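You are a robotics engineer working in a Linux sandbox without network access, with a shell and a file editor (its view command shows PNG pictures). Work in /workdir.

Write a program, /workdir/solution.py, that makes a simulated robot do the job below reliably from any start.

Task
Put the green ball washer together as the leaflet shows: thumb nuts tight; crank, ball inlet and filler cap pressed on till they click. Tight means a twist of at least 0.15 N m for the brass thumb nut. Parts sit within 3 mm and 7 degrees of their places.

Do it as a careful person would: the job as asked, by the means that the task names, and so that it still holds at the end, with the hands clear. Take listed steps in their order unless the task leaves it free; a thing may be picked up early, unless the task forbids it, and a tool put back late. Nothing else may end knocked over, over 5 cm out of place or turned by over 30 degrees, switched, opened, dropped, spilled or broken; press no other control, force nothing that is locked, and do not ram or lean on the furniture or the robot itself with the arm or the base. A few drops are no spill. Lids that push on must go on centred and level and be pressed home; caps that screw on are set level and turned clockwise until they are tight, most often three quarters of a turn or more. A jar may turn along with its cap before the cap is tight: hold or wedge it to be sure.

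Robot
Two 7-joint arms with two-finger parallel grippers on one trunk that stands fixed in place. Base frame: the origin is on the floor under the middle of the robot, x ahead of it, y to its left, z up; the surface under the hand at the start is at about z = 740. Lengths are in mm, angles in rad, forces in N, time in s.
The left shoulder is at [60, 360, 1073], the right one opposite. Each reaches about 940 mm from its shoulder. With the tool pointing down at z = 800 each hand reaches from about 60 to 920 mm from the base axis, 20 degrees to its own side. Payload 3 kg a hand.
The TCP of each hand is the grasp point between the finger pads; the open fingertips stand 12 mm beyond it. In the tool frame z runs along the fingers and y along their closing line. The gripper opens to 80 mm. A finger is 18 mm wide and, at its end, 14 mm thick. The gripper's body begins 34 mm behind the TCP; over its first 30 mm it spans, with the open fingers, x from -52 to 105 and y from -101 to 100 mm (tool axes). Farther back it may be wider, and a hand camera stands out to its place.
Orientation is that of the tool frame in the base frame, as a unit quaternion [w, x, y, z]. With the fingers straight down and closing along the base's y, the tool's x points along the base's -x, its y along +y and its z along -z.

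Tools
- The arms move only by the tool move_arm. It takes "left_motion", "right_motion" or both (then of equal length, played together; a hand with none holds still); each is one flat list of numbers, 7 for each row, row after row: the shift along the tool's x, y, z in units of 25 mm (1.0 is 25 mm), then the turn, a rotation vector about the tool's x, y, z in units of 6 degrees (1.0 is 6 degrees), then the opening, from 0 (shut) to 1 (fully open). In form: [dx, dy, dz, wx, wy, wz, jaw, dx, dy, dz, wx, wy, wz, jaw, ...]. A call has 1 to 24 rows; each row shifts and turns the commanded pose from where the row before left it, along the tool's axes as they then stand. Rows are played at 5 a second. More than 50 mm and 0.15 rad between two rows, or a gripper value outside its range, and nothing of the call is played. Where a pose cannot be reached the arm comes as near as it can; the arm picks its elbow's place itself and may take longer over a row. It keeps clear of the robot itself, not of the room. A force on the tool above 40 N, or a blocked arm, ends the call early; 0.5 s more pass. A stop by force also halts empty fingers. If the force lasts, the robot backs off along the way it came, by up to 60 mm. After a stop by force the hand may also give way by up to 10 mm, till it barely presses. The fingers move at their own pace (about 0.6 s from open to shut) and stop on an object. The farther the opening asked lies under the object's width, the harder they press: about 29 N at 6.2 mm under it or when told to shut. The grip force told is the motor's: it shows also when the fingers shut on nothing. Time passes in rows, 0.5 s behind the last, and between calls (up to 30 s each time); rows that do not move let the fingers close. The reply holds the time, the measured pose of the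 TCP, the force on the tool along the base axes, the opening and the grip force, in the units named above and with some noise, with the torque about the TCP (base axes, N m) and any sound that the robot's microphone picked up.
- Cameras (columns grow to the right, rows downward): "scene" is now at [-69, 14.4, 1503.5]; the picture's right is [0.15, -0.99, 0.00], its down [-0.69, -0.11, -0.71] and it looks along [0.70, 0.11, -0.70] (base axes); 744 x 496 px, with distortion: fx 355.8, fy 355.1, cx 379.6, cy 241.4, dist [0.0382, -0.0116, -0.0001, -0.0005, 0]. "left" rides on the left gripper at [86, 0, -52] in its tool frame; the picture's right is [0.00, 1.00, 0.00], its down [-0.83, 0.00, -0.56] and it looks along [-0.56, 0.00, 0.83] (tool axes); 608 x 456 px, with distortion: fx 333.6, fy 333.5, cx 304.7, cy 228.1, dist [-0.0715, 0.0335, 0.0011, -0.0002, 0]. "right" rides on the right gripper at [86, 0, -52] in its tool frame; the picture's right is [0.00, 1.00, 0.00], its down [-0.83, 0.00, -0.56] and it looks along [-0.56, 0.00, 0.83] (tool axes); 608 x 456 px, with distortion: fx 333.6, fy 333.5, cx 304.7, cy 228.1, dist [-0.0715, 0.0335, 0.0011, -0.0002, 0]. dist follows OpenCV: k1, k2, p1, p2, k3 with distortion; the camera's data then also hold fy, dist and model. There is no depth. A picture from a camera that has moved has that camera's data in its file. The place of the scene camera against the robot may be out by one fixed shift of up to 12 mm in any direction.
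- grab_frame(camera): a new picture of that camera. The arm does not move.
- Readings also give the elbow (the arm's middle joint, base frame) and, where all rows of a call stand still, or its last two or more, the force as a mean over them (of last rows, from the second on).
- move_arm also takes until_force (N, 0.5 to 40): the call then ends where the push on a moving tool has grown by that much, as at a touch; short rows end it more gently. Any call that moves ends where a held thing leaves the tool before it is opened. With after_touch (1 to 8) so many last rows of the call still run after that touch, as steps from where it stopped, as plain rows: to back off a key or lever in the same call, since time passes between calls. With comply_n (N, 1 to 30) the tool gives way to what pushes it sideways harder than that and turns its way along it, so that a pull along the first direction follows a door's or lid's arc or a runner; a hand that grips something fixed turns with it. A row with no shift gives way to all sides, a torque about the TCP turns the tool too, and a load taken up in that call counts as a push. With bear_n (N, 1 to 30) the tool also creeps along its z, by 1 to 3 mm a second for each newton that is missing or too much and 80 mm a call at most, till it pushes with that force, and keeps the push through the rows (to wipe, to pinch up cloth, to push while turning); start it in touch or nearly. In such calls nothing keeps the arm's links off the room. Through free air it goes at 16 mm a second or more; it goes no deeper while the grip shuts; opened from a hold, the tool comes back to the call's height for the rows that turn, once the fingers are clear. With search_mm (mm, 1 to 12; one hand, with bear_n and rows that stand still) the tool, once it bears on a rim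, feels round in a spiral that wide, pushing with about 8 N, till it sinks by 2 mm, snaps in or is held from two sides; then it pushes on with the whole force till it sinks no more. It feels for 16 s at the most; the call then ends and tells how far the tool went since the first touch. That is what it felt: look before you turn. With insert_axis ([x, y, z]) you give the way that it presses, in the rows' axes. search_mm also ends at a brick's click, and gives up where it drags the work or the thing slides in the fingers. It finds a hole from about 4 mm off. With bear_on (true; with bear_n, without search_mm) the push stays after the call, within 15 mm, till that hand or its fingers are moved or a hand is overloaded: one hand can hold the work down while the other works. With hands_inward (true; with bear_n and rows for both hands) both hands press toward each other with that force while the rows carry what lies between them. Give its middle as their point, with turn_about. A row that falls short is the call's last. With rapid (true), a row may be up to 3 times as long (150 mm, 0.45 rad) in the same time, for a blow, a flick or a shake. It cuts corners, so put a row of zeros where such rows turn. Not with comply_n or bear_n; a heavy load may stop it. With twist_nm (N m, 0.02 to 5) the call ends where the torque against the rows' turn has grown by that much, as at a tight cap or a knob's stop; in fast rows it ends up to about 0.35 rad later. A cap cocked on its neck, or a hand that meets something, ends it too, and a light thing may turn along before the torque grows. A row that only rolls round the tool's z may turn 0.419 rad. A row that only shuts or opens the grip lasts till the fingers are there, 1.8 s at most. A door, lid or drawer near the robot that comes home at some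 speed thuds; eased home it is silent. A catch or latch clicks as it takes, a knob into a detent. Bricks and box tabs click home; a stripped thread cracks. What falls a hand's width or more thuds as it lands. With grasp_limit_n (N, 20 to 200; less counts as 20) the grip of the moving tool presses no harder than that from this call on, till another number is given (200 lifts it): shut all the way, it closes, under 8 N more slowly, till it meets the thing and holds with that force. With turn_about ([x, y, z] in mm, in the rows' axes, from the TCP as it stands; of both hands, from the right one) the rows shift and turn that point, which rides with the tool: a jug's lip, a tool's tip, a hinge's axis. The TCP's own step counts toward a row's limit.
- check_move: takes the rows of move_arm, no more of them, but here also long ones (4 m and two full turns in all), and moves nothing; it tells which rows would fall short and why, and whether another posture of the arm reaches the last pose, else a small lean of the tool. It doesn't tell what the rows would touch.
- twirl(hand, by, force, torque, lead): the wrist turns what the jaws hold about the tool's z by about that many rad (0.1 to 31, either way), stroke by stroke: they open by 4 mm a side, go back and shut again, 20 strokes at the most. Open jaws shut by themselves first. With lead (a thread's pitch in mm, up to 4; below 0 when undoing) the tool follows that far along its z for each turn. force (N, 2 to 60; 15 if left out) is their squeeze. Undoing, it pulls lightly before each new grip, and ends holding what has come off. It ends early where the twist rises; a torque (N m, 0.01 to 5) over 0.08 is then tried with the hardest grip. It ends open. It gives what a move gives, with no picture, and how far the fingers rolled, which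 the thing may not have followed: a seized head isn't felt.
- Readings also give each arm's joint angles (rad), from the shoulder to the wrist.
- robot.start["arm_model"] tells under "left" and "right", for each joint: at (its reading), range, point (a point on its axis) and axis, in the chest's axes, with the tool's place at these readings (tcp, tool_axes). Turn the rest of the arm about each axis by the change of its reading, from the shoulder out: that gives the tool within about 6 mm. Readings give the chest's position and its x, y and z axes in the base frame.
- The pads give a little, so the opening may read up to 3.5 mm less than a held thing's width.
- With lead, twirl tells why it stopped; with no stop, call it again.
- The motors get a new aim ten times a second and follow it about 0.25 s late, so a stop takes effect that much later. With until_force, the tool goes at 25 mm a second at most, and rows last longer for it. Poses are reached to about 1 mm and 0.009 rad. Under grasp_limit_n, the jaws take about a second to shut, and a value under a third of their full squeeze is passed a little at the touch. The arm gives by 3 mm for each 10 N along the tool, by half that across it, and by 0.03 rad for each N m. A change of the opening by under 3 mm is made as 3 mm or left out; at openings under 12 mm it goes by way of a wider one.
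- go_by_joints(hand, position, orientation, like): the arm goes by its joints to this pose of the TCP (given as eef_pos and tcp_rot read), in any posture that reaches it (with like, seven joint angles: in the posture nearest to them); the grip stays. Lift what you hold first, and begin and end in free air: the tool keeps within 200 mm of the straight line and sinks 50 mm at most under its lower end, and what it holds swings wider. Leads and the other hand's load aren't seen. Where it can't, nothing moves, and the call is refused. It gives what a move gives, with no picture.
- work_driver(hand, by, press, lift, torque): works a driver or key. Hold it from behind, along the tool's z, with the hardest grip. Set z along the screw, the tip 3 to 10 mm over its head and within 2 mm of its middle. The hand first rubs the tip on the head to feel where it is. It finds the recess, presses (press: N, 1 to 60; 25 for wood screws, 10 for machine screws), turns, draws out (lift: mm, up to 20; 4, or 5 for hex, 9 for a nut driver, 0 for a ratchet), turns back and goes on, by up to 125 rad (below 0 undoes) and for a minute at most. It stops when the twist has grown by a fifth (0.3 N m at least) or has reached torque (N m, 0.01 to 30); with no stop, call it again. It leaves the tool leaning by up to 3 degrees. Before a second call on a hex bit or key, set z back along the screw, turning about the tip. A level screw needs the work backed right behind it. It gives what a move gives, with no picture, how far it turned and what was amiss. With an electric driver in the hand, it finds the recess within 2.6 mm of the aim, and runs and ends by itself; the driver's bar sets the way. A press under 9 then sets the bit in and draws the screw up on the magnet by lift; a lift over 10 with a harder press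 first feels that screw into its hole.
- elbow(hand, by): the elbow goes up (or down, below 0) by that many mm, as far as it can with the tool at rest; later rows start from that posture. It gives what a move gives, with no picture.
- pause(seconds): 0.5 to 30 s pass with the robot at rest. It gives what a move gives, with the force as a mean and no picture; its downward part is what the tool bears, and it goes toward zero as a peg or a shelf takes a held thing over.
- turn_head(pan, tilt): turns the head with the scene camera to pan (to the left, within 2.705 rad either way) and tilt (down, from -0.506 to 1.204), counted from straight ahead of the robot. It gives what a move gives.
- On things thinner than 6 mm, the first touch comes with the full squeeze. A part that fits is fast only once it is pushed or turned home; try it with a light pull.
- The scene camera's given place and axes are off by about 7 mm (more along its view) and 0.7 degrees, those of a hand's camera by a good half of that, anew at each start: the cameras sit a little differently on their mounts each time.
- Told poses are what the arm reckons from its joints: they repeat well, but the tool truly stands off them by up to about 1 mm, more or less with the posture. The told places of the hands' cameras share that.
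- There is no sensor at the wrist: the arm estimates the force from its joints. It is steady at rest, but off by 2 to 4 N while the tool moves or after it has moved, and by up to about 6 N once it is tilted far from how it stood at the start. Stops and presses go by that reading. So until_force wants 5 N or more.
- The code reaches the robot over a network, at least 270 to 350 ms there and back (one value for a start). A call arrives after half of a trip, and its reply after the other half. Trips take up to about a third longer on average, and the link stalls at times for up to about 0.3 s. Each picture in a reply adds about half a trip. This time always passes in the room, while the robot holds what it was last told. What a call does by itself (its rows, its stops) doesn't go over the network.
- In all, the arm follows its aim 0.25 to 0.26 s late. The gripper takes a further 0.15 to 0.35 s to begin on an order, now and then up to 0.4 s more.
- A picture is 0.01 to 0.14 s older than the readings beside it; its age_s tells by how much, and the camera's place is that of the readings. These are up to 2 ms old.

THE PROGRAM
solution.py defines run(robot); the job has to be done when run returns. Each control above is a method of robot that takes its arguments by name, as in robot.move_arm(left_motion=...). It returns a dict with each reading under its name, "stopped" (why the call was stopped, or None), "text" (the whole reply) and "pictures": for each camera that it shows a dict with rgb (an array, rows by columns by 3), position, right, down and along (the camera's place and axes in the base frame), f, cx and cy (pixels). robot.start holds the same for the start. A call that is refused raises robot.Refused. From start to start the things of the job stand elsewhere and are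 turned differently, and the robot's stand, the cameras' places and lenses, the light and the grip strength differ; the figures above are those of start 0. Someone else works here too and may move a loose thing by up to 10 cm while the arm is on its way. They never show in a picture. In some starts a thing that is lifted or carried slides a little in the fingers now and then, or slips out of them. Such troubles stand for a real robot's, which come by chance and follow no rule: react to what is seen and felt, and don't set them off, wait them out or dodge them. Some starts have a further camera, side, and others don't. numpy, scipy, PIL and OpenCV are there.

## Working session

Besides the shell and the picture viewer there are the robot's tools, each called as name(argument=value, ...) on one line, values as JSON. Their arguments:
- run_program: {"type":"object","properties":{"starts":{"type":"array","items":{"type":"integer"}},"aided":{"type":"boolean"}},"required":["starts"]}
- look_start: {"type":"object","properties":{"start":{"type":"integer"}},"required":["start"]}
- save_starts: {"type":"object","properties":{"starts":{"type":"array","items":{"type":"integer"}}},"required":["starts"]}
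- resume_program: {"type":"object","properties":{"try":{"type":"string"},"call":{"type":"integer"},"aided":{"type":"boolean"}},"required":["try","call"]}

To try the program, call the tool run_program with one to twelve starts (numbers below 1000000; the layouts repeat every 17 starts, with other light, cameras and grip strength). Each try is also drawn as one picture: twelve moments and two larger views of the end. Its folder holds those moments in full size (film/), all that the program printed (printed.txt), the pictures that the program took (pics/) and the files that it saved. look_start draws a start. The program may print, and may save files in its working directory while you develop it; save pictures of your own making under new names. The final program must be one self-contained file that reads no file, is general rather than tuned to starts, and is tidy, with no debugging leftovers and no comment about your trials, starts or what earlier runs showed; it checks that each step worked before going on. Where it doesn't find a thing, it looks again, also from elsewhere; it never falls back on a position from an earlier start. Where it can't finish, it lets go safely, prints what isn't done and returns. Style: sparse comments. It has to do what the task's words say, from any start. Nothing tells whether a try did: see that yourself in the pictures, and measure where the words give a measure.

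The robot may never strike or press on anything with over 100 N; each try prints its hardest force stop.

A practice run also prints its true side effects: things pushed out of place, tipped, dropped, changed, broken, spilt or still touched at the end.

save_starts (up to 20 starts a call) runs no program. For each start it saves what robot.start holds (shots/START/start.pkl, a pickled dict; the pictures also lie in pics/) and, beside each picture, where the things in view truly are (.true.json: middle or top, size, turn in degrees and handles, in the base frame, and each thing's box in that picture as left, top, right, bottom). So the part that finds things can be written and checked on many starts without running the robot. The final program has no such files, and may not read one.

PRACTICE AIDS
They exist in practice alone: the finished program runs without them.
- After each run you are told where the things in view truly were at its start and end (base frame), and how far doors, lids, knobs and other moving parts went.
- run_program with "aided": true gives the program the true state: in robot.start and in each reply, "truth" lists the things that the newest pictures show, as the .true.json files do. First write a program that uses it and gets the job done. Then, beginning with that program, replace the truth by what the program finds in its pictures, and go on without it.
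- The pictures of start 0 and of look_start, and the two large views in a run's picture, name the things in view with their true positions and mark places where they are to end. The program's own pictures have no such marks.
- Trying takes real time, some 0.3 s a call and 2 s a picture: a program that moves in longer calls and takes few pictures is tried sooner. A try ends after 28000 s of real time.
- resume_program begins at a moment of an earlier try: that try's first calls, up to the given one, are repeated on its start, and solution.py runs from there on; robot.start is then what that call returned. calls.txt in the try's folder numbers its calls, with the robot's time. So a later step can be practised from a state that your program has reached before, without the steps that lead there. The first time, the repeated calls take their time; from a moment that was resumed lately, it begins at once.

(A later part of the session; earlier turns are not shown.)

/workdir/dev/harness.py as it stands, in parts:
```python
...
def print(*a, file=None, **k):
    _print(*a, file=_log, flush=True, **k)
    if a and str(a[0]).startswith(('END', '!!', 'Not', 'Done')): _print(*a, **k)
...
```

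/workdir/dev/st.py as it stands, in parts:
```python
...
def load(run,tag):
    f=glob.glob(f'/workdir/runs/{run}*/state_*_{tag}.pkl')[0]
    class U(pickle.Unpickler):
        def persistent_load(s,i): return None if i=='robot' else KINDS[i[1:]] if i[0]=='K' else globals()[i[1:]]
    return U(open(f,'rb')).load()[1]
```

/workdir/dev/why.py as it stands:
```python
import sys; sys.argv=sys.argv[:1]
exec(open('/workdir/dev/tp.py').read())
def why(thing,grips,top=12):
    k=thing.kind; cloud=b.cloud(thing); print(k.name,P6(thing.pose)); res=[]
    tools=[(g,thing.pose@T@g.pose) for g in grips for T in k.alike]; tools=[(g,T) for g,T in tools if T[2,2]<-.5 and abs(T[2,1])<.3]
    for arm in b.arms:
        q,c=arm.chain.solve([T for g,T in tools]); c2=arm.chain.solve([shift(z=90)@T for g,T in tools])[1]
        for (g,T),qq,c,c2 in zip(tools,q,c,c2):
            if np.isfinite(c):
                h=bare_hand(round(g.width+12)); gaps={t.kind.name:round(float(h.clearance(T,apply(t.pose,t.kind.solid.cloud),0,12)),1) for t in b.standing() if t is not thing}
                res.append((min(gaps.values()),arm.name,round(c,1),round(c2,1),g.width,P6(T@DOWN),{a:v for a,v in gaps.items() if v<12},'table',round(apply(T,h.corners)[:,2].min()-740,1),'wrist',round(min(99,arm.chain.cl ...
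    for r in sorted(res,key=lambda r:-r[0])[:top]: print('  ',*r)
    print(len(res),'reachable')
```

```bash
cd /workdir; python3 -c "
import cv2,numpy as np
a=cv2.imread('runs/038_start208/pics/007_right.png');b=cv2.imread('runs/038_start209/pics/007_right.png') 
import glob
if b is None: b=cv2.imread(sorted(glob.glob('runs/038_start209/pics/*_right.png'))[1])
cv2.imwrite('v/a.png',cv2.resize(np.hstack([a,b]),None,fx=1.5,fy=1.5))
"; cat runs/038_start208/pics/007_right.json; grep -h joint runs/03[348]*/log.txt | awk 'NR%2==0' | cut -c1-150 | head -70; cat dev/harness.py
```

```text
{"position": [572.2, 40.9, 1077.1], "right": [-0.0011, 1.0, 0.0032], "down": [0.8741, -0.0006, 0.4857], "along": [0.4857, 0.0032, -0.8741], "f": 333.6, "cx": 304.7, "cy": 228.1, "fy": 333.5, "dist": [-0.0715, 0.0335, 0.0011, -0.0002, 0], "model": "radial", "age_s": 0.04}     joint [-2.14  0.8  -5.25 -0.23  0.55  0.07  0.91  1.66  0.78  0.33] [0.84 0.79 0.79 0.83 0.83 0.97 0.95 0.97 0.97 0.97]
     joint [-3.8   0.21  9.3   0.46  0.18 -0.34 -1.9   0.03 -0.67  0.39] [0.78 0.81 0.71 0.83 0.82 0.92 0.92 0.9  0.93 0.9 ]
     joint [-2.05 -1.8   1.75  0.15  0.29 -0.28 -0.83  0.3  -0.3   0.41] [0.86 0.8  0.8  0.82 0.85 0.95 0.95 0.98 0.95 0.93]
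     joint [ 4.18  2.19  1.5  -0.06 -0.2   0.11  1.22 -0.89  0.4  -0.19] [0.81 0.81 0.79 0.85 0.85 0.98 0.98 0.96 0.98 0.95]
     joint [-3.32  2.8  -1.64 -0.06  0.42  0.62  0.67  2.28  0.21 -0.15] [0.84 0.83 0.8  0.81 0.81 0.98 0.93 0.98 0.95 0.98]
     joint [-3.55 -0.47  0.39  0.2  -0.04 -0.19 -0.91  0.4   0.19  0.1 ] [0.87 0.8  0.86 0.76 0.83 0.98 0.98 0.98 0.98 0.92]
     joint [-1.01 -0.03 -1.4   0.4   0.36 -0.2  -0.58  0.76  0.51  0.36] [0.81 0.81 0.78 0.85 0.77 0.96 0.97 0.98 0.98 0.98]
     joint [-4.88 -1.14  0.37 -0.2  -0.06 -0.34  0.94 -1.3   0.02  0.17] [0.84 0.81 0.79 0.88 0.85 0.94 0.98 0.98 0.98 0.98]
     joint [-3.39  6.23  6.98  0.39  0.36 -0.26 -2.32  1.13  0.3   0.45] [0.84 0.86 0.83 0.86 0.85 0.98 0.94 0.98 0.98 0.95]
     joint [ 0.92  3.39  4.72  0.17  0.58 -0.21 -1.76  0.43 -0.7   0.55] [0.81 0.8  0.8  0.84 0.83 0.97 0.98 0.97 0.98 0.92]
     joint [ 0.08 -2.76  2.59  0.1   0.15 -0.   -4.11 -1.75  0.74  0.1 ] [0.87 0.86 0.83 0.86 0.83 0.89 0.88 0.89 0.92 0.88]
     joint [ 1.4  -0.79 -0.84  0.1   0.25 -0.35 -0.96 -0.47 -0.09  0.4 ] [0.83 0.79 0.79 0.87 0.83 0.96 0.98 0.96 0.96 0.96]
     joint [ 2.63 -2.2  -4.96  0.08 -0.44 -0.02  0.58 -1.25  0.53 -0.29] [0.86 0.83 0.77 0.89 0.84 0.97 0.96 0.97 0.95 0.94]
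     joint [-2.49 -6.78 -2.31 -0.06 -0.36  0.    0.49 -1.25  0.87 -0.25] [0.85 0.8  0.78 0.86 0.83 0.95 0.98 0.98 0.98 0.96]
     joint [-0.06  0.58  0.81  0.01  0.05 -0.22  0.38  0.15  0.44  0.21] [0.84 0.88 0.81 0.85 0.83 0.9  0.98 0.98 0.98 0.95]
     joint [ 0.38 -2.99 -6.85 -0.28  0.27 -0.19 -0.1   0.5   0.4   0.36] [0.82 0.85 0.8  0.87 0.83 0.97 0.97 0.96 0.97 0.93]
     joint [-1.87  0.23  0.52  0.45  0.04  0.16  0.21  0.6   0.59 -0.11] [0.89 0.8  0.83 0.84 0.84 0.98 0.98 0.98 0.98 0.98]
     joint [-0.   -1.42 -2.94  0.1   0.2  -0.35  0.01  0.05 -0.63  0.37] [0.83 0.8  0.75 0.85 0.84 0.98 0.98 0.98 0.98 0.97]
     joint [ 0.53  1.   -2.06 -0.16  0.26 -0.15  0.75  0.63  0.51  0.28] [0.82 0.85 0.8  0.87 0.78 0.98 0.98 0.95 0.98 0.91]
     joint [-0.29  0.24 -3.08  0.26  0.34 -0.41  0.95  1.07 -0.04  0.51] [0.84 0.83 0.8  0.86 0.79 0.98 0.95 0.96 0.96 0.95]
     joint [-1.74 -0.61 11.16 -0.03  0.11 -0.74 -1.5  -0.11  1.01  0.6 ] [0.82 0.83 0.78 0.83 0.83 0.82 0.82 0.84 0.82 0.82]
     joint [ 0.9  -0.31  4.85 -0.52 -0.57 -0.02  0.93 -2.13 -0.21 -0.4 ] [0.79 0.79 0.74 0.83 0.82 0.98 0.96 0.98 0.98 0.96]
     joint [ 3.29 -2.02 -0.54 -0.52  0.2   0.11  0.74  1.   -0.22  0.12] [0.83 0.74 0.81 0.84 0.8  0.98 0.97 0.98 0.96 0.91]
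     joint [ 3.32 -1.02  1.29 -0.05  0.25  0.   -1.03  0.03  0.88  0.17] [0.85 0.82 0.81 0.86 0.81 0.98 0.98 0.98 0.98 0.98]
     joint [-4.08  1.92 -8.34  0.34  0.39 -0.16 -0.93  1.31  0.74  0.37] [0.81 0.82 0.8  0.85 0.78 0.96 0.97 0.92 0.97 0.88]
     joint [ 1.36  1.22  0.64  0.05  0.37 -0.36 -0.05 -0.04  0.02  0.51] [0.85 0.84 0.81 0.86 0.81 0.98 0.98 0.98 0.96 0.98]
     joint [ 2.69  4.76  7.08 -0.1   0.36  0.23 -1.    1.36  0.3   0.05] [0.88 0.84 0.78 0.86 0.83 0.98 0.94 0.98 0.98 0.97]
     joint [ 2.46 -2.56 -1.9   0.22  0.45  0.23 -0.09  1.61  0.45  0.14] [0.84 0.84 0.82 0.86 0.81 0.98 0.98 0.98 0.98 0.98]
     joint [ 4.17 -2.96 -4.92 -0.13  0.22 -0.08 -0.08  0.34  0.38  0.18] [0.85 0.86 0.79 0.87 0.83 0.97 0.93 0.93 0.93 0.96]
     joint [-0.07  3.83  2.69 -0.17 -0.03 -0.01  0.31 -0.46  0.27 -0.03] [0.82 0.83 0.82 0.86 0.8  0.98 0.98 0.98 0.97 0.98]
     joint [-1.84 -0.1  12.03  0.42 -0.02 -0.22 -0.71 -0.72  0.42  0.16] [0.86 0.84 0.83 0.85 0.85 0.44 0.42 0.43 0.42 0.44]
     joint [-1.24 -0.9  12.49  0.31 -0.15 -0.08 -0.72 -0.4  -0.17 -0.04] [0.91 0.83 0.83 0.87 0.85 0.83 0.82 0.82 0.82 0.84]
     joint [-2.61 -1.27  2.74  0.33  0.45 -0.4  -0.62  0.57  0.79  0.58] [0.79 0.79 0.75 0.82 0.82 0.92 0.98 0.98 0.98 0.98]
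     joint [ 0.55 -0.54  4.25  0.48 -0.15  0.02 -1.01  0.1   0.4  -0.13] [0.84 0.82 0.79 0.86 0.81 0.98 0.94 0.94 0.95 0.91]
     joint [-0.43 -2.46 -7.4   0.42  0.27  0.04 -0.56  1.55  0.32  0.16] [0.74 0.82 0.78 0.87 0.82 0.97 0.97 0.97 0.97 0.97]
     joint [ 1.25 -0.22 -2.12  0.42  0.09 -0.27 -0.91 -0.52  0.3   0.26] [0.86 0.82 0.79 0.85 0.84 0.98 0.94 0.98 0.96 0.96]
     joint [ 0.89 -3.29  0.26 -0.25  0.22 -0.04  1.56 -0.35  0.1   0.16] [0.8  0.8  0.8  0.84 0.85 0.94 0.98 0.92 0.95 0.96]
     joint [-2.7   1.05 -4.17 -0.4   0.09 -0.01  0.13 -0.08  0.8   0.07] [0.82 0.81 0.81 0.82 0.79 0.91 0.97 0.97 0.97 0.96]
     joint [ 0.57  3.68  2.53  0.48  0.03  0.09 -1.7   0.7  -0.88 -0.04] [0.86 0.83 0.82 0.86 0.83 0.95 0.98 0.98 0.98 0.95]
  #214 688s move l n20 [812.3, 234.7, 850.5] F[2.0, 0.7, -2.5]  o26.0 g0.0 q3 0.1  left hand out of reach, approached as far as the arm can: row 2 (ro
  #228 758s move l n24 [608.8, 25.8, 1046.8] F[0.9, -1.7, -2.4]  o14.0 g40.2 q3 0.4  left hand out of reach, approached as far as the arm can: row 2 (
  #232 764s move l n24 [609.2, 26.7, 1049.7] F[1.0, -1.4, -2.6]  o14.0 g40.4 q3 0.4  left hand out of reach, approached as far as the arm can: row 1 (
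  #236 769s move l n24 [610.5, 29.4, 1049.9] F[0.5, -1.9, -0.7]  o14.0 g39.6 q3 0.4  left hand out of reach, approached as far as the arm can: row 1 (
  #240 778s move l n24 [612.0, 33.0, 951.8] F[0.6, 1.2, 0.7]  o14.0 g40.3 q3 0.3 {'until_force': 6} left hand out of reach, approached as far as the a
     joint [-0.8   0.75  0.11 -0.27 -0.14 -0.41  1.2  -0.44  0.13  0.21] [0.86 0.85 0.83 0.89 0.83]
     joint [-3.44  1.95  2.47  0.01  0.33 -0.16  0.22  0.61  1.6   0.34] [0.89 0.8  0.8  0.87 0.82]
     joint [ 1.61  0.8  -0.03 -0.07  0.22 -0.45 -0.73  0.58  0.27  0.51] [0.88 0.81 0.77 0.85 0.82]
     joint [-2.27 -0.41 -5.96  0.02  0.2   0.12  0.46  1.67 -0.21  0.11] [0.82 0.83 0.79 0.84 0.83]
     joint [ 1.3   3.17  1.65  0.42  0.15  0.17 -1.51  1.44  0.94  0.05] [0.85 0.85 0.83 0.87 0.84]
     joint [ 2.5   1.04 -5.6   0.03  0.04  0.07 -1.12  0.55  0.44  0.04] [0.83 0.81 0.76 0.83 0.79]
     joint [ 3.59  1.05 -7.35 -0.11  0.04  0.04  0.4   0.61  0.58  0.01] [0.88 0.85 0.84 0.86 0.84]
     joint [-3.31 -0.84  0.71 -0.23  0.68 -0.52  0.39  0.47  0.11  0.79] [0.85 0.78 0.75 0.84 0.79]
     joint [-1.29 -2.15 -7.23 -0.06 -0.31  0.33  0.31 -0.21  0.19 -0.46] [0.88 0.83 0.81 0.86 0.86]
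     joint [ 1.26  1.26  5.99  0.09  0.29 -0.19 -0.14  0.44  0.41  0.3 ] [0.78 0.74 0.77 0.84 0.83]
     joint [-1.03 -3.14  0.9   0.18 -0.22  0.1  -1.79 -0.53  0.17 -0.22] [0.82 0.79 0.82 0.82 0.82]
     joint [ -3.69   0.35 -10.82   0.17   0.18  -0.12  -0.44   0.34   0.6    0.16] [0.84 0.82 0.79 0.85 0.85]
     joint [-1.57 -1.38  3.66  0.14  0.13 -0.18 -0.52  1.12  0.89  0.22] [0.82 0.81 0.81 0.87 0.79]
     joint [ -0.03  -1.71 -11.16   0.25   0.16   0.05   0.11   0.84   0.5    0.08] [0.86 0.83 0.87 0.89 0.81]
     joint [ 0.27  0.13 -2.5  -0.17  0.2  -0.12  0.59  0.04  1.04  0.18] [0.84 0.84 0.83 0.85 0.81]
     joint [ 0.57 -1.43 -0.48 -0.12 -0.23  0.22 -0.71 -0.7  -0.49 -0.27] [0.88 0.83 0.78 0.88 0.78]
     joint [ 0.59 -4.16 -1.6  -0.2  -0.11  0.33  0.35 -0.86  1.11 -0.37] [0.83 0.83 0.79 0.85 0.81]
     joint [ 1.24  1.37 -1.53  0.35  0.2  -0.1  -1.18  0.44 -0.05  0.19] [0.84 0.78 0.77 0.82 0.78]
     joint [ 3.69  1.39 -6.81  0.33 -0.16 -0.31 -1.96 -0.02  3.27  0.35] [0.83 0.66 0.48 0.84 0.72]
     joint [ 3.6   1.11 -6.99  0.22 -0.12 -0.2  -2.11  0.14  3.57  0.26] [0.84 0.74 0.73 0.78 0.77]
     joint [ 2.41  0.89 -6.89  0.18  0.14 -0.67 -2.07 -0.09  3.48  0.73] [0.83 0.69 0.57 0.82 0.74]
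     joint [-0.46 -0.08 -4.72 -0.09 -0.16 -0.28  1.16 -0.76  0.53  0.01] [0.9  0.77 0.85 0.86 0.85]
     joint [-3.58 -2.48 -5.6  -0.15  0.16  0.1  -0.21  1.71 -0.05  0.08] [0.84 0.82 0.82 0.86 0.85]
     joint [-1.42  0.85  3.18  0.11 -0.54  0.3   0.38 -0.8  -0.16 -0.58] [0.83 0.81 0.79 0.85 0.82]
     joint [-2.28 -3.47 -0.87 -0.59  0.35 -0.23  2.02  0.1   0.99  0.42] [0.86 0.77 0.79 0.86 0.84]
     joint [ 0.46 -5.03  3.69 -0.08  0.31  0.05 -0.3   1.01  0.15  0.17] [0.86 0.85 0.79 0.87 0.86]
# ======== DEV HARNESS ========
import pickle, time, io, base64, sys, traceback, os
np.set_printoptions(suppress=True, precision=2, linewidth=200)
KINDS = {k.name: k for k in list(globals().values()) if isinstance(k, Kind)}
PICS = []
_print = print
_log = open('log.txt', 'w')
def print(*a, file=None, **k):
    _print(*a, file=_log, flush=True, **k)
    if a and str(a[0]).startswith(('END', '!!', 'Not', 'Done')): _print(*a, **k)
VERBOSE = globals().get('VERBOSE', 1)
def P6(T): return f"[{T[0,3]:.1f} {T[1,3]:.1f} {T[2,3]:.1f} | " + ' '.join(f'{a:.1f}' for a in np.degrees(rotvec(T))) + ']'
class Overtime(BaseException): pass
T0 = time.time()
def watchdog():
    if time.time() - T0 > 4200 or time.process_time() > 1500: raise Overtime()
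_spot = spot
def spot(*a):
    watchdog(); return _spot(*a)
_ways_to = ways_to
def ways_to(*a, **k):
    watchdog(); return _ways_to(*a, **k)
class Spy:
    def __init__(s, robot, n=0):
        s.r = robot; s.start = robot.start; s.Refused = robot.Refused; s.n = n; s.t = 0; s.truth = robot.start.get('truth'); s.hard = 0
    def __getattr__(s, name):
        f = getattr(s.r, name)
        def call(**k):
            watchdog(); o = f(**k); s.n += 1
            s.t = o.get('t', s.t)
            if o.get('truth'): s.truth = o['truth']
            if name == 'grab_frame':
                o['pictures'][k['camera']]['no'] = s.n; PICS.append(s.n)
                if VERBOSE: print(f"  #{s.n} pic {k['camera']}")
            elif 'left_eef_pos' in o:
                h = k.get('hand') or ('left' if 'left_motion' in k else 'right')
                extra = {a: (round(b, 3) if isinstance(b, float) else b) for a, b in k.items() if 'motion' not in a and a not in ('hand', 'like', 'position', 'orientation')}
                lines = [l for l in o['text'].split('\n') if not l.startswith(('t:', 'left_', 'right_', 'chest', 'head', 'stops so')) and 'joints allow' not in l and l.strip()]
                if VERBOSE or o['stopped'] or lines:
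                    print(f"  #{s.n} {s.t:.0f}s {name[:4]} {h[0]} n{len(k.get(h + '_motion', [])) // 7} {o[h + '_eef_pos']} F{o[h + '_wrist_force']} {'M' + str(o[h + '_moment']) if 'twist_nm' in k or name != 'move_arm' else ''} o{o[h + '_opening']} g{o[h + '_finger_force']} q3 {o[h + '_joint angles'][2]:.1f}", extra or '', ' '.join(lines).replace('the force on the tool changed by as much as was asked; the commanded pose now lies on the row', 'TOUCH').replace("'s line, as far along as the tool got", '')[:400])
            return o
        return call
class Pk(pickle.Pickler):
    def persistent_id(s, o):
        if isinstance(o, Kind): return 'K' + o.name
        if isinstance(o, Spy): return 'robot'
        if isinstance(o, type) and o.__name__ in globals() and globals()[o.__name__] is o and o.__name__ not in ('Rotation',): return 'C' + o.__name__
def checkpoint(obj, spy, tag):
    obj.bench.shunned.clear(); b = io.BytesIO(); Pk(b).dump((spy.n, obj)); open(f'state_{spy.n:04d}_{tag}.pkl', 'wb').write(b.getvalue())
def restore(data, spy):
    class U(pickle.Unpickler):
        def persistent_load(s, i): return spy if i == 'robot' else KINDS[i[1:]] if i[0] == 'K' else globals()[i[1:]]
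    n, obj = U(io.BytesIO(data)).load(); spy.n = n
    return obj
_vinit = View.__init__
def _v(self, picture, *a):
    _vinit(self, picture, *a); self.no = picture.get('no', 0)
View.__init__ = _v
FITS = []; QUIET = [0]
def note(view, thing, T, tag=''):
    FITS.append((view.no, thing.kind.name, T, tag, [(getattr(getattr(o, 'kind', None), 'name', 'finger'), B) for o, s, B in view.blockers if o is not thing]))
_fit_pose = fit_pose
def fit_pose(view, thing, T, *a, **k):
    R, share = _fit_pose(view, thing, T, *a, **k)
    QUIET[0] = sys._getframe(1).f_code.co_name == 'fit' and (sys._getframe(2).f_code.co_name == 'inspect' or max(a[0][:3]) > 1.6)
    if not QUIET[0]: note(view, thing, R, f'{share:.2f}')
    m = shift(*thing.kind.solid.middle)
    if VERBOSE and not QUIET[0]: print(f"     fit {thing.kind.name} {P6(inv(T @ m) @ R @ m)} share {share:.2f} like {likeness(view, thing, thing.kind.solid, R):.2f}")
    return R, share
def spotted(view, matches):
    ms = sorted(matches, key=lambda m: -m.colour - m.share)
    if ms and ms[0].colour + ms[0].share > 1.0:
        t, c, e = ms[0]; up = lambda t: np.round(t.pose[2, :3]).astype(int)
        other = next((m for m in ms if np.linalg.norm(m.thing.middle - t.middle) < 25 and ((up(m.thing) != up(t)).any() or angle(t.kind.nearest(m.thing.pose, t.pose), t.pose) > 20)), None)
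        print(f"     spot {t.kind.name} {t.middle.round(1)} up {up(t)} yaw {heading(t.pose):.0f} {c:.2f}+{e:.2f} vis {in_sight(view, None, t.kind.solid, t.pose):.2f} range {np.linalg.norm(t.middle - view.pose[:3, 3]):.0f}", f'next {up(other.thing)} {other.colour:.2f}+{other.share:.2f}' if other else '')
        note(view, t, view.local(t.pose), f'spot {c:.2f}+{e:.2f}')
_observe = Bench.observe
def _o(self, arm, *a, **k):
    before = {t: t.middle for t in self.things}; t0 = time.process_time()
    r = _observe(self, arm, *a, **k)
    print(f"     observe {time.process_time() - t0:.1f}s", ' '.join(f"{t.kind.name.split()[-1][:4]}{np.linalg.norm(t.middle - before[t]):.1f}" if t in before else '+' + t.kind.name for t in r), ' '.join(f'LOST {t.kind.name} {p}' for t, p in before.items() if not any(u.kind is t.kind and np.linalg.norm(u.middle - p) < 6 for u in self.things)))
    return r
Bench.observe = _o
_cal = Bench.calibrate
_fit_edges = fit_edges
def fit_edges(sightings, slack, *a, **k):
    x, sh = _fit_edges(sightings, slack, *a, **k)
    if len(slack) >= 10: print('     joint', x[:10], np.round(sh, 2))
    return x, sh
def _c(self, arm):
    r = _cal(self, arm); print('CAL', arm.name, P6(arm.camera_error), arm.bias, 'tub', P6(self.tub.pose), 'leaflet', P6(self.leaflet.pose)); return r
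Bench.calibrate = _c
_plan_for = plan_for
def plan_for(bench, seat):
    t0 = time.process_time(); p = _plan_for(bench, seat)
    if p is None: print(f'PLAN {seat.name} {time.process_time() - t0:.1f}s NONE'); return p
    print(f'PLAN {seat.name} {time.process_time() - t0:.1f}s', f"cost {p.cost:.1f} {p.arm.name} w{p.grip.width}{' skewed' * p.grip.skewed} {'' if p.stop.seated else 'STOPOVER'} tool {P6(p.start.tool @ DOWN)} -> {P6(p.stop.tool @ DOWN)}")
    return p
_shove = Job.shove
def _s(self, place):
    print('SHOVE', P6(self.bench.tub.pose), '->', P6(place)); _shove(self, place); print('  shoved', P6(self.bench.tub.pose))
Job.shove = _s
CASES = []; JOB = []
_look = Bench.look
def _l(self, arm):
    if JOB and sys._getframe(1).f_code.co_name != 'calibrate':
        b = io.BytesIO(); Pk(b).dump((JOB[0], arm, sys._getframe(1).f_locals.get('seat'))); CASES.append((self.robot.n + 1, sys._getframe(1).f_code.co_name, b.getvalue()))
    return _look(self, arm)
Bench.look = _l
def run(robot):
    global T0; T0 = time.time(); spy = Spy(robot); t0 = time.time(); c0 = time.process_time()
    try:
        if 'STATE' in globals():
            now = robot.start if 'left_eef_pos' in robot.start else None
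            gap = lambda d: sum(np.linalg.norm(a.pose[:3, 3] - now[a.name + '_eef_pos']) for a in restore(base64.b64decode(d), spy).bench.arms)
            obj = restore(base64.b64decode(min(STATE, key=gap) if now else STATE[0]), spy)
            for arm in obj.bench.arms:
                was = arm.pose
                if 'left_eef_pos' in robot.start: arm.read(robot.start)
                else: arm.read(robot.pause(seconds=0.5)); spy.n += 1
                assert distance(was, arm.pose) < 3, f'replay drifted {arm.name} {distance(was, arm.pose):.0f}'
            obj.seats = [a if a.done else b for a, b in zip(obj.seats, leaflet_order())]
            resumed(obj, spy)
        else:
            main(spy)
    except (Exception, Overtime):
        print('!!', traceback.format_exc()[-900:])
    L = open('log.txt').readlines()
    _print('TROUBLES', [l.strip()[9:-1] for l in L if l.startswith('Trouble')], {k: n for k in ('STOPOVER', 'SHOVE', "DRAG", "ROUGH", 'SEARCHED', 'PUSHED', 'SLID', 'LOST') for n in [sum(k in l for l in L)] if n})
    pickle.dump((PICS, FITS), open('fits.pkl', 'wb')); pickle.dump(CASES, open('cases.pkl', 'wb'))
    print(f'END calls {spy.n} robot time {spy.t:.0f} real {time.time() - t0:.0f} cpu {time.process_time() - c0:.0f}')
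SEATS = globals().get('SEATS', (0, 99))
def extra(j): pass
def work(j, spy):
    try:
      for i, s in enumerate(j.seats[:SEATS[1]]):
        if not s.done:
            print('=====', s.name); j.bench.shunned.clear()
            if not keep_trying(lambda: j.install(s), 24): break
            keep_trying(j.put_washer_back, 2)
            checkpoint(j, spy, f's{i}')
      extra(j)
    except Stuck as e: print('!! Stuck', e)
    keep_trying(j.withdraw, 3)
    print('Not fitted', [s.name for s in j.seats if not s.done], 'unsure', [s.name for s in j.seats if s.done and (s.press or s.kind is NUT) and not s.fast])
def main(spy):
    j = Job(spy); JOB[:] = [j]
    if keep_trying(j.prepare, 3): checkpoint(j, spy, 'survey'); work(j, spy)
def resumed(j, spy): JOB[:] = [j]; work(j, spy)
```

View /workdir/v/a.png

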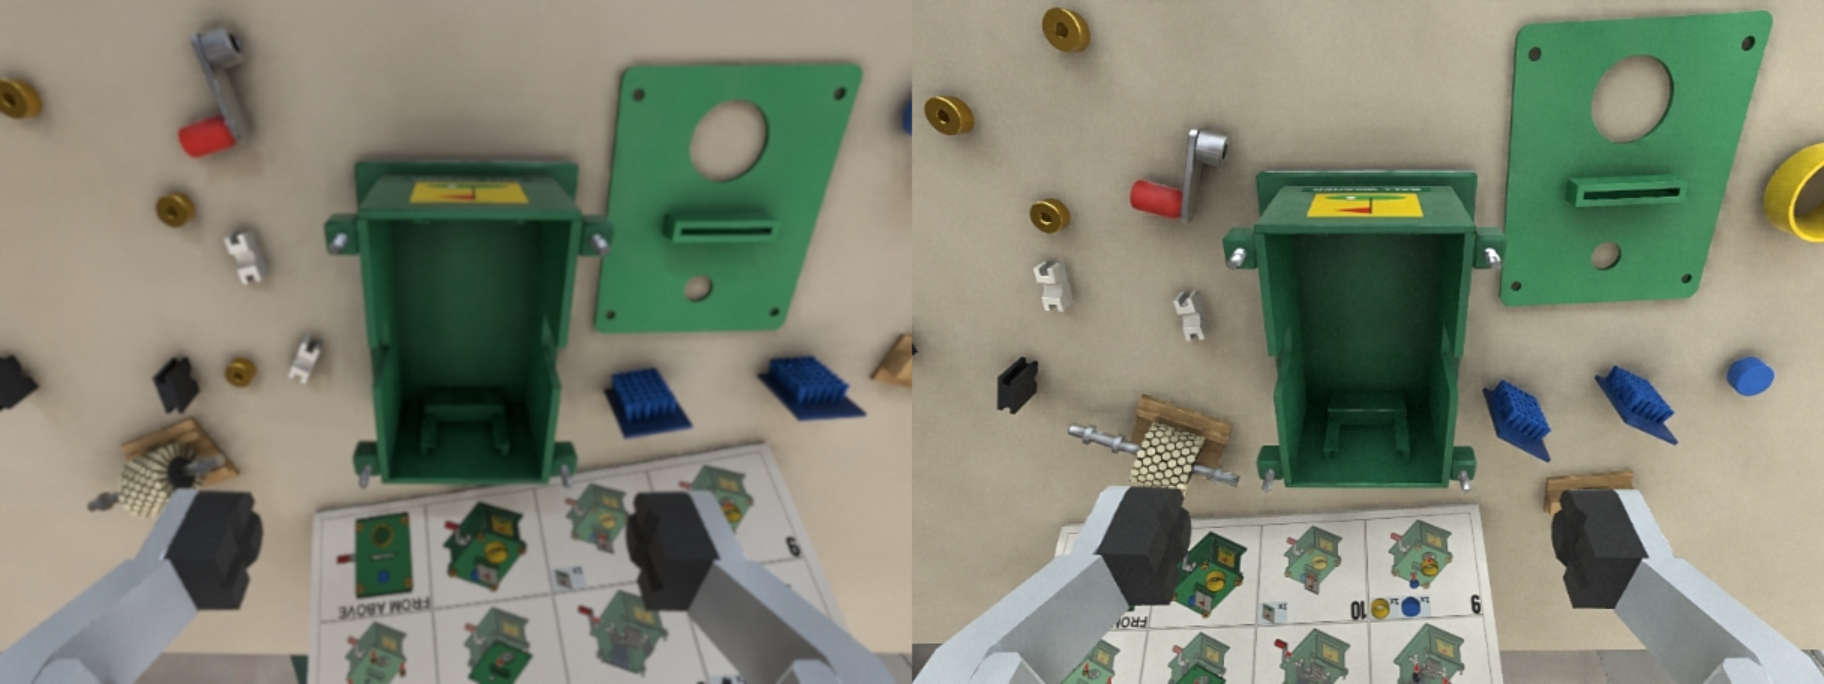

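```bash
cd /workdir; for r in runs/038_* runs/034_*; do python3 - <<E
import json
for c in ('right','left'):
    j=json.load(open('$r/pics/000_'+c+'.json')); print('$r',c,j['f'],j.get('fy'),j['cx'],j['cy'],j.get('dist'),end=' | ')
print()
E
done; cat runs/038_start208/calls.txt | head -20; cat dev/st.py dev/cs.py
```

```text
runs/038_start204 right 333.6 333.5 304.7 228.1 [-0.0715, 0.0335, 0.0011, -0.0002, 0] | runs/038_start204 left 333.6 333.5 304.7 228.1 [-0.0715, 0.0335, 0.0011, -0.0002, 0] | 
runs/038_start205 right 333.6 333.5 304.7 228.1 [-0.0715, 0.0335, 0.0011, -0.0002, 0] | runs/038_start205 left 333.6 333.5 304.7 228.1 [-0.0715, 0.0335, 0.0011, -0.0002, 0] | 
runs/038_start206 right 333.6 333.5 304.7 228.1 [-0.0715, 0.0335, 0.0011, -0.0002, 0] | runs/038_start206 left 333.6 333.5 304.7 228.1 [-0.0715, 0.0335, 0.0011, -0.0002, 0] | 
runs/038_start207 right 333.6 333.5 304.7 228.1 [-0.0715, 0.0335, 0.0011, -0.0002, 0] | runs/038_start207 left 333.6 333.5 304.7 228.1 [-0.0715, 0.0335, 0.0011, -0.0002, 0] | 
runs/038_start208 right 333.6 333.5 304.7 228.1 [-0.0715, 0.0335, 0.0011, -0.0002, 0] | runs/038_start208 left 333.6 333.5 304.7 228.1 [-0.0715, 0.0335, 0.0011, -0.0002, 0] | 
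runs/038_start209 right 333.6 333.5 304.7 228.1 [-0.0715, 0.0335, 0.0011, -0.0002, 0] | runs/038_start209 left 333.6 333.5 304.7 228.1 [-0.0715, 0.0335, 0.0011, -0.0002, 0] | 
runs/038_start210 right 333.6 333.5 304.7 228.1 [-0.0715, 0.0335, 0.0011, -0.0002, 0] | runs/038_start210 left 333.6 333.5 304.7 228.1 [-0.0715, 0.0335, 0.0011, -0.0002, 0] | 
runs/038_start211 right 333.6 333.5 304.7 228.1 [-0.0715, 0.0335, 0.0011, -0.0002, 0] | runs/038_start211 left 333.6 333.5 304.7 228.1 [-0.0715, 0.0335, 0.0011, -0.0002, 0] | 
runs/038_start212 right 333.6 333.5 304.7 228.1 [-0.0715, 0.0335, 0.0011, -0.0002, 0] | runs/038_start212 left 333.6 333.5 304.7 228.1 [-0.0715, 0.0335, 0.0011, -0.0002, 0] | 
runs/038_start213 right 333.6 333.5 304.7 228.1 [-0.0715, 0.0335, 0.0011, -0.0002, 0] | runs/038_start213 left 333.6 333.5 304.7 228.1 [-0.0715, 0.0335, 0.0011, -0.0002, 0] | 
runs/038_start214 right 333.6 333.5 304.7 228.1 [-0.0715, 0.0335, 0.0011, -0.0002, 0] | runs/038_start214 left 333.6 333.5 304.7 228.1 [-0.0715, 0.0335, 0.0011, -0.0002, 0] | 
runs/038_start215 right 333.6 333.5 304.7 228.1 [-0.0715, 0.0335, 0.0011, -0.0002, 0] | runs/038_start215 left 333.6 333.5 304.7 228.1 [-0.0715, 0.0335, 0.0011, -0.0002, 0] | 
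runs/034_start130 right 333.6 333.5 304.7 228.1 [-0.0715, 0.0335, 0.0011, -0.0002, 0] | runs/034_start130 left 333.6 333.5 304.7 228.1 [-0.0715, 0.0335, 0.0011, -0.0002, 0] | 
runs/034_start131 right 333.6 333.5 304.7 228.1 [-0.0715, 0.0335, 0.0011, -0.0002, 0] | runs/034_start131 left 333.6 333.5 304.7 228.1 [-0.0715, 0.0335, 0.0011, -0.0002, 0] | 
runs/034_start133 right 333.6 333.5 304.7 228.1 [-0.0715, 0.0335, 0.0011, -0.0002, 0] | runs/034_start133 left 333.6 333.5 304.7 228.1 [-0.0715, 0.0335, 0.0011, -0.0002, 0] | 
runs/034_start138 right 333.6 333.5 304.7 228.1 [-0.0715, 0.0335, 0.0011, -0.0002, 0] | runs/034_start138 left 333.6 333.5 304.7 228.1 [-0.0715, 0.0335, 0.0011, -0.0002, 0] | 
runs/034_start140 right 333.6 333.5 304.7 228.1 [-0.0715, 0.0335, 0.0011, -0.0002, 0] | runs/034_start140 left 333.6 333.5 304.7 228.1 [-0.0715, 0.0335, 0.0011, -0.0002, 0] | 
runs/034_start145 right 333.6 333.5 304.7 228.1 [-0.0715, 0.0335, 0.0011, -0.0002, 0] | runs/034_start145 left 333.6 333.5 304.7 228.1 [-0.0715, 0.0335, 0.0011, -0.0002, 0] | 
runs/034_start149 right 333.6 333.5 304.7 228.1 [-0.0715, 0.0335, 0.0011, -0.0002, 0] | runs/034_start149 left 333.6 333.5 304.7 228.1 [-0.0715, 0.0335, 0.0011, -0.0002, 0] | 
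runs/034_start151 right 333.6 333.5 304.7 228.1 [-0.0715, 0.0335, 0.0011, -0.0002, 0] | runs/034_start151 left 333.6 333.5 304.7 228.1 [-0.0715, 0.0335, 0.0011, -0.0002, 0] | 
runs/034_start153 right 333.6 333.5 304.7 228.1 [-0.0715, 0.0335, 0.0011, -0.0002, 0] | runs/034_start153 left 333.6 333.5 304.7 228.1 [-0.0715, 0.0335, 0.0011, -0.0002, 0] | 
runs/034_start154 right 333.6 333.5 304.7 228.1 [-0.0715, 0.0335, 0.0011, -0.0002, 0] | runs/034_start154 left 333.6 333.5 304.7 228.1 [-0.0715, 0.0335, 0.0011, -0.0002, 0] | 
runs/034_start156 right 333.6 333.5 304.7 228.1 [-0.0715, 0.0335, 0.0011, -0.0002, 0] | runs/034_start156 left 333.6 333.5 304.7 228.1 [-0.0715, 0.0335, 0.0011, -0.0002, 0] | 
runs/034_start158 right 333.6 333.5 304.7 228.1 [-0.0715, 0.0335, 0.0011, -0.0002, 0] | runs/034_start158 left 333.6 333.5 304.7 228.1 [-0.0715, 0.0335, 0.0011, -0.0002, 0] | 
1 2.9 s move_arm
2 6.0 s move_arm
3 6.3 s grab_frame
4 14.7 s move_arm
5 15.0 s grab_frame
6 18.9 s move_arm
7 19.2 s grab_frame
8 25.4 s move_arm
9 25.8 s grab_frame
10 29.8 s move_arm
11 30.1 s grab_frame
12 36.3 s move_arm
13 37.4 s move_arm
14 37.7 s grab_frame
15 43.8 s move_arm
16 44.1 s grab_frame
17 52.4 s move_arm
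18 52.7 s grab_frame
19 56.7 s move_arm
20 57.0 s grab_frame
"""load(run,tag): job from a checkpoint"""
import sys; _a=sys.argv; sys.argv=sys.argv[:1]
exec(open('/workdir/dev/why.py').read()); sys.argv=_a
import io
KINDS={k.name:k for k in list(globals().values()) if isinstance(k,Kind)}
def load(run,tag):
    f=glob.glob(f'/workdir/runs/{run}*/state_*_{tag}.pkl')[0]
    class U(pickle.Unpickler):
        def persistent_load(s,i): return None if i=='robot' else KINDS[i[1:]] if i[0]=='K' else globals()[i[1:]]
    return U(open(f,'rb')).load()[1]
"""for no,who,(job,arm,seat) in cases(run): replay of looks"""
exec(open('/workdir/dev/st.py').read())
sys.path.insert(0,'/workdir/dev'); from tru import truth
def cases(run,who=None,nos=None):
    for d in sorted(glob.glob(f'/workdir/runs/{run}*')):
        pics,_=pickle.load(open(d+'/fits.pkl','rb'))
        files=[f[:-4] for f in sorted(glob.glob(d+'/pics/*.png'),key=lambda f:int(f.split('/')[-1].split('_')[0])) if not f.split('/')[-1].startswith('000')]
        files=dict(zip(pics[::-1],files[::-1]))
        for no,caller,data in pickle.load(open(d+'/cases.pkl','rb')):
            if who and caller not in who or nos and no not in nos or no not in files: continue
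            class Fake:
                f=files[no]
                def grab_frame(s,camera):
                    p=json.load(open(s.f+'.json')); p['rgb']=cv2.imread(s.f+'.png')[...,::-1].copy(); return {'pictures':{camera:p}}
            class U(pickle.Unpickler):
                def persistent_load(s,i): return Fake() if i=='robot' else KINDS[i[1:]] if i[0]=='K' else globals()[i[1:]]
            yield int(d.split('start')[-1]),no,caller,*U(io.BytesIO(data)).load()
def crop(v,items,size=420,text='',me=None,margin=25,colours=False):
    pts=[]
    for solid,T in items:
        q=apply(T,solid.seen_edges(inv(T)[:3,3])[0]); pts.append(v.project(q[v.shows(q,me)]))
    uv=np.concatenate(pts); al=np.concatenate([v.project(apply(T,s.corners)) for s,T in items])
    lo,hi=al.min(0)-margin,al.max(0)+margin; k=size/(hi-lo).max()
    im=cv2.warpAffine(PAL[v.colours] if colours else bright(v),np.array([[-k,0,hi[0]*k],[0,-k,hi[1]*k]]),(size,size),flags=cv2.INTER_NEAREST if colours else cv2.INTER_CUBIC)
    for P,c in zip(pts,((0,0,255),(0,255,0),(255,0,255))):
        for p in P: cv2.circle(im,tuple(np.round((hi-p)*k*16).astype(int)),11,c,-1,cv2.LINE_AA,4)
    cv2.putText(im,text,(3,14),0,.45,(0,255,255),1); return im
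_cases=cases; _HUE={}
def cases(run,who=None,nos=None):
    for c in _cases(run,who,nos):
        st,job=c[0],c[3]
        for arm in job.bench.arms:
            if not hasattr(arm,'hue'):
                if (st,arm.name) not in _HUE:
                    f=[f for f in sorted(glob.glob(f'/workdir/runs/{run[:3]}_start{st}/pics/*{arm.name}*.png')) if not f.split('/')[-1].startswith('000')][0]
                    p=json.load(open(f[:-4]+'.json')); p['rgb']=cv2.imread(f)[...,::-1].copy(); v=View(p); v.colours; _HUE[st,arm.name]=v.hue
                arm.hue=_HUE[st,arm.name]
        yield c
```

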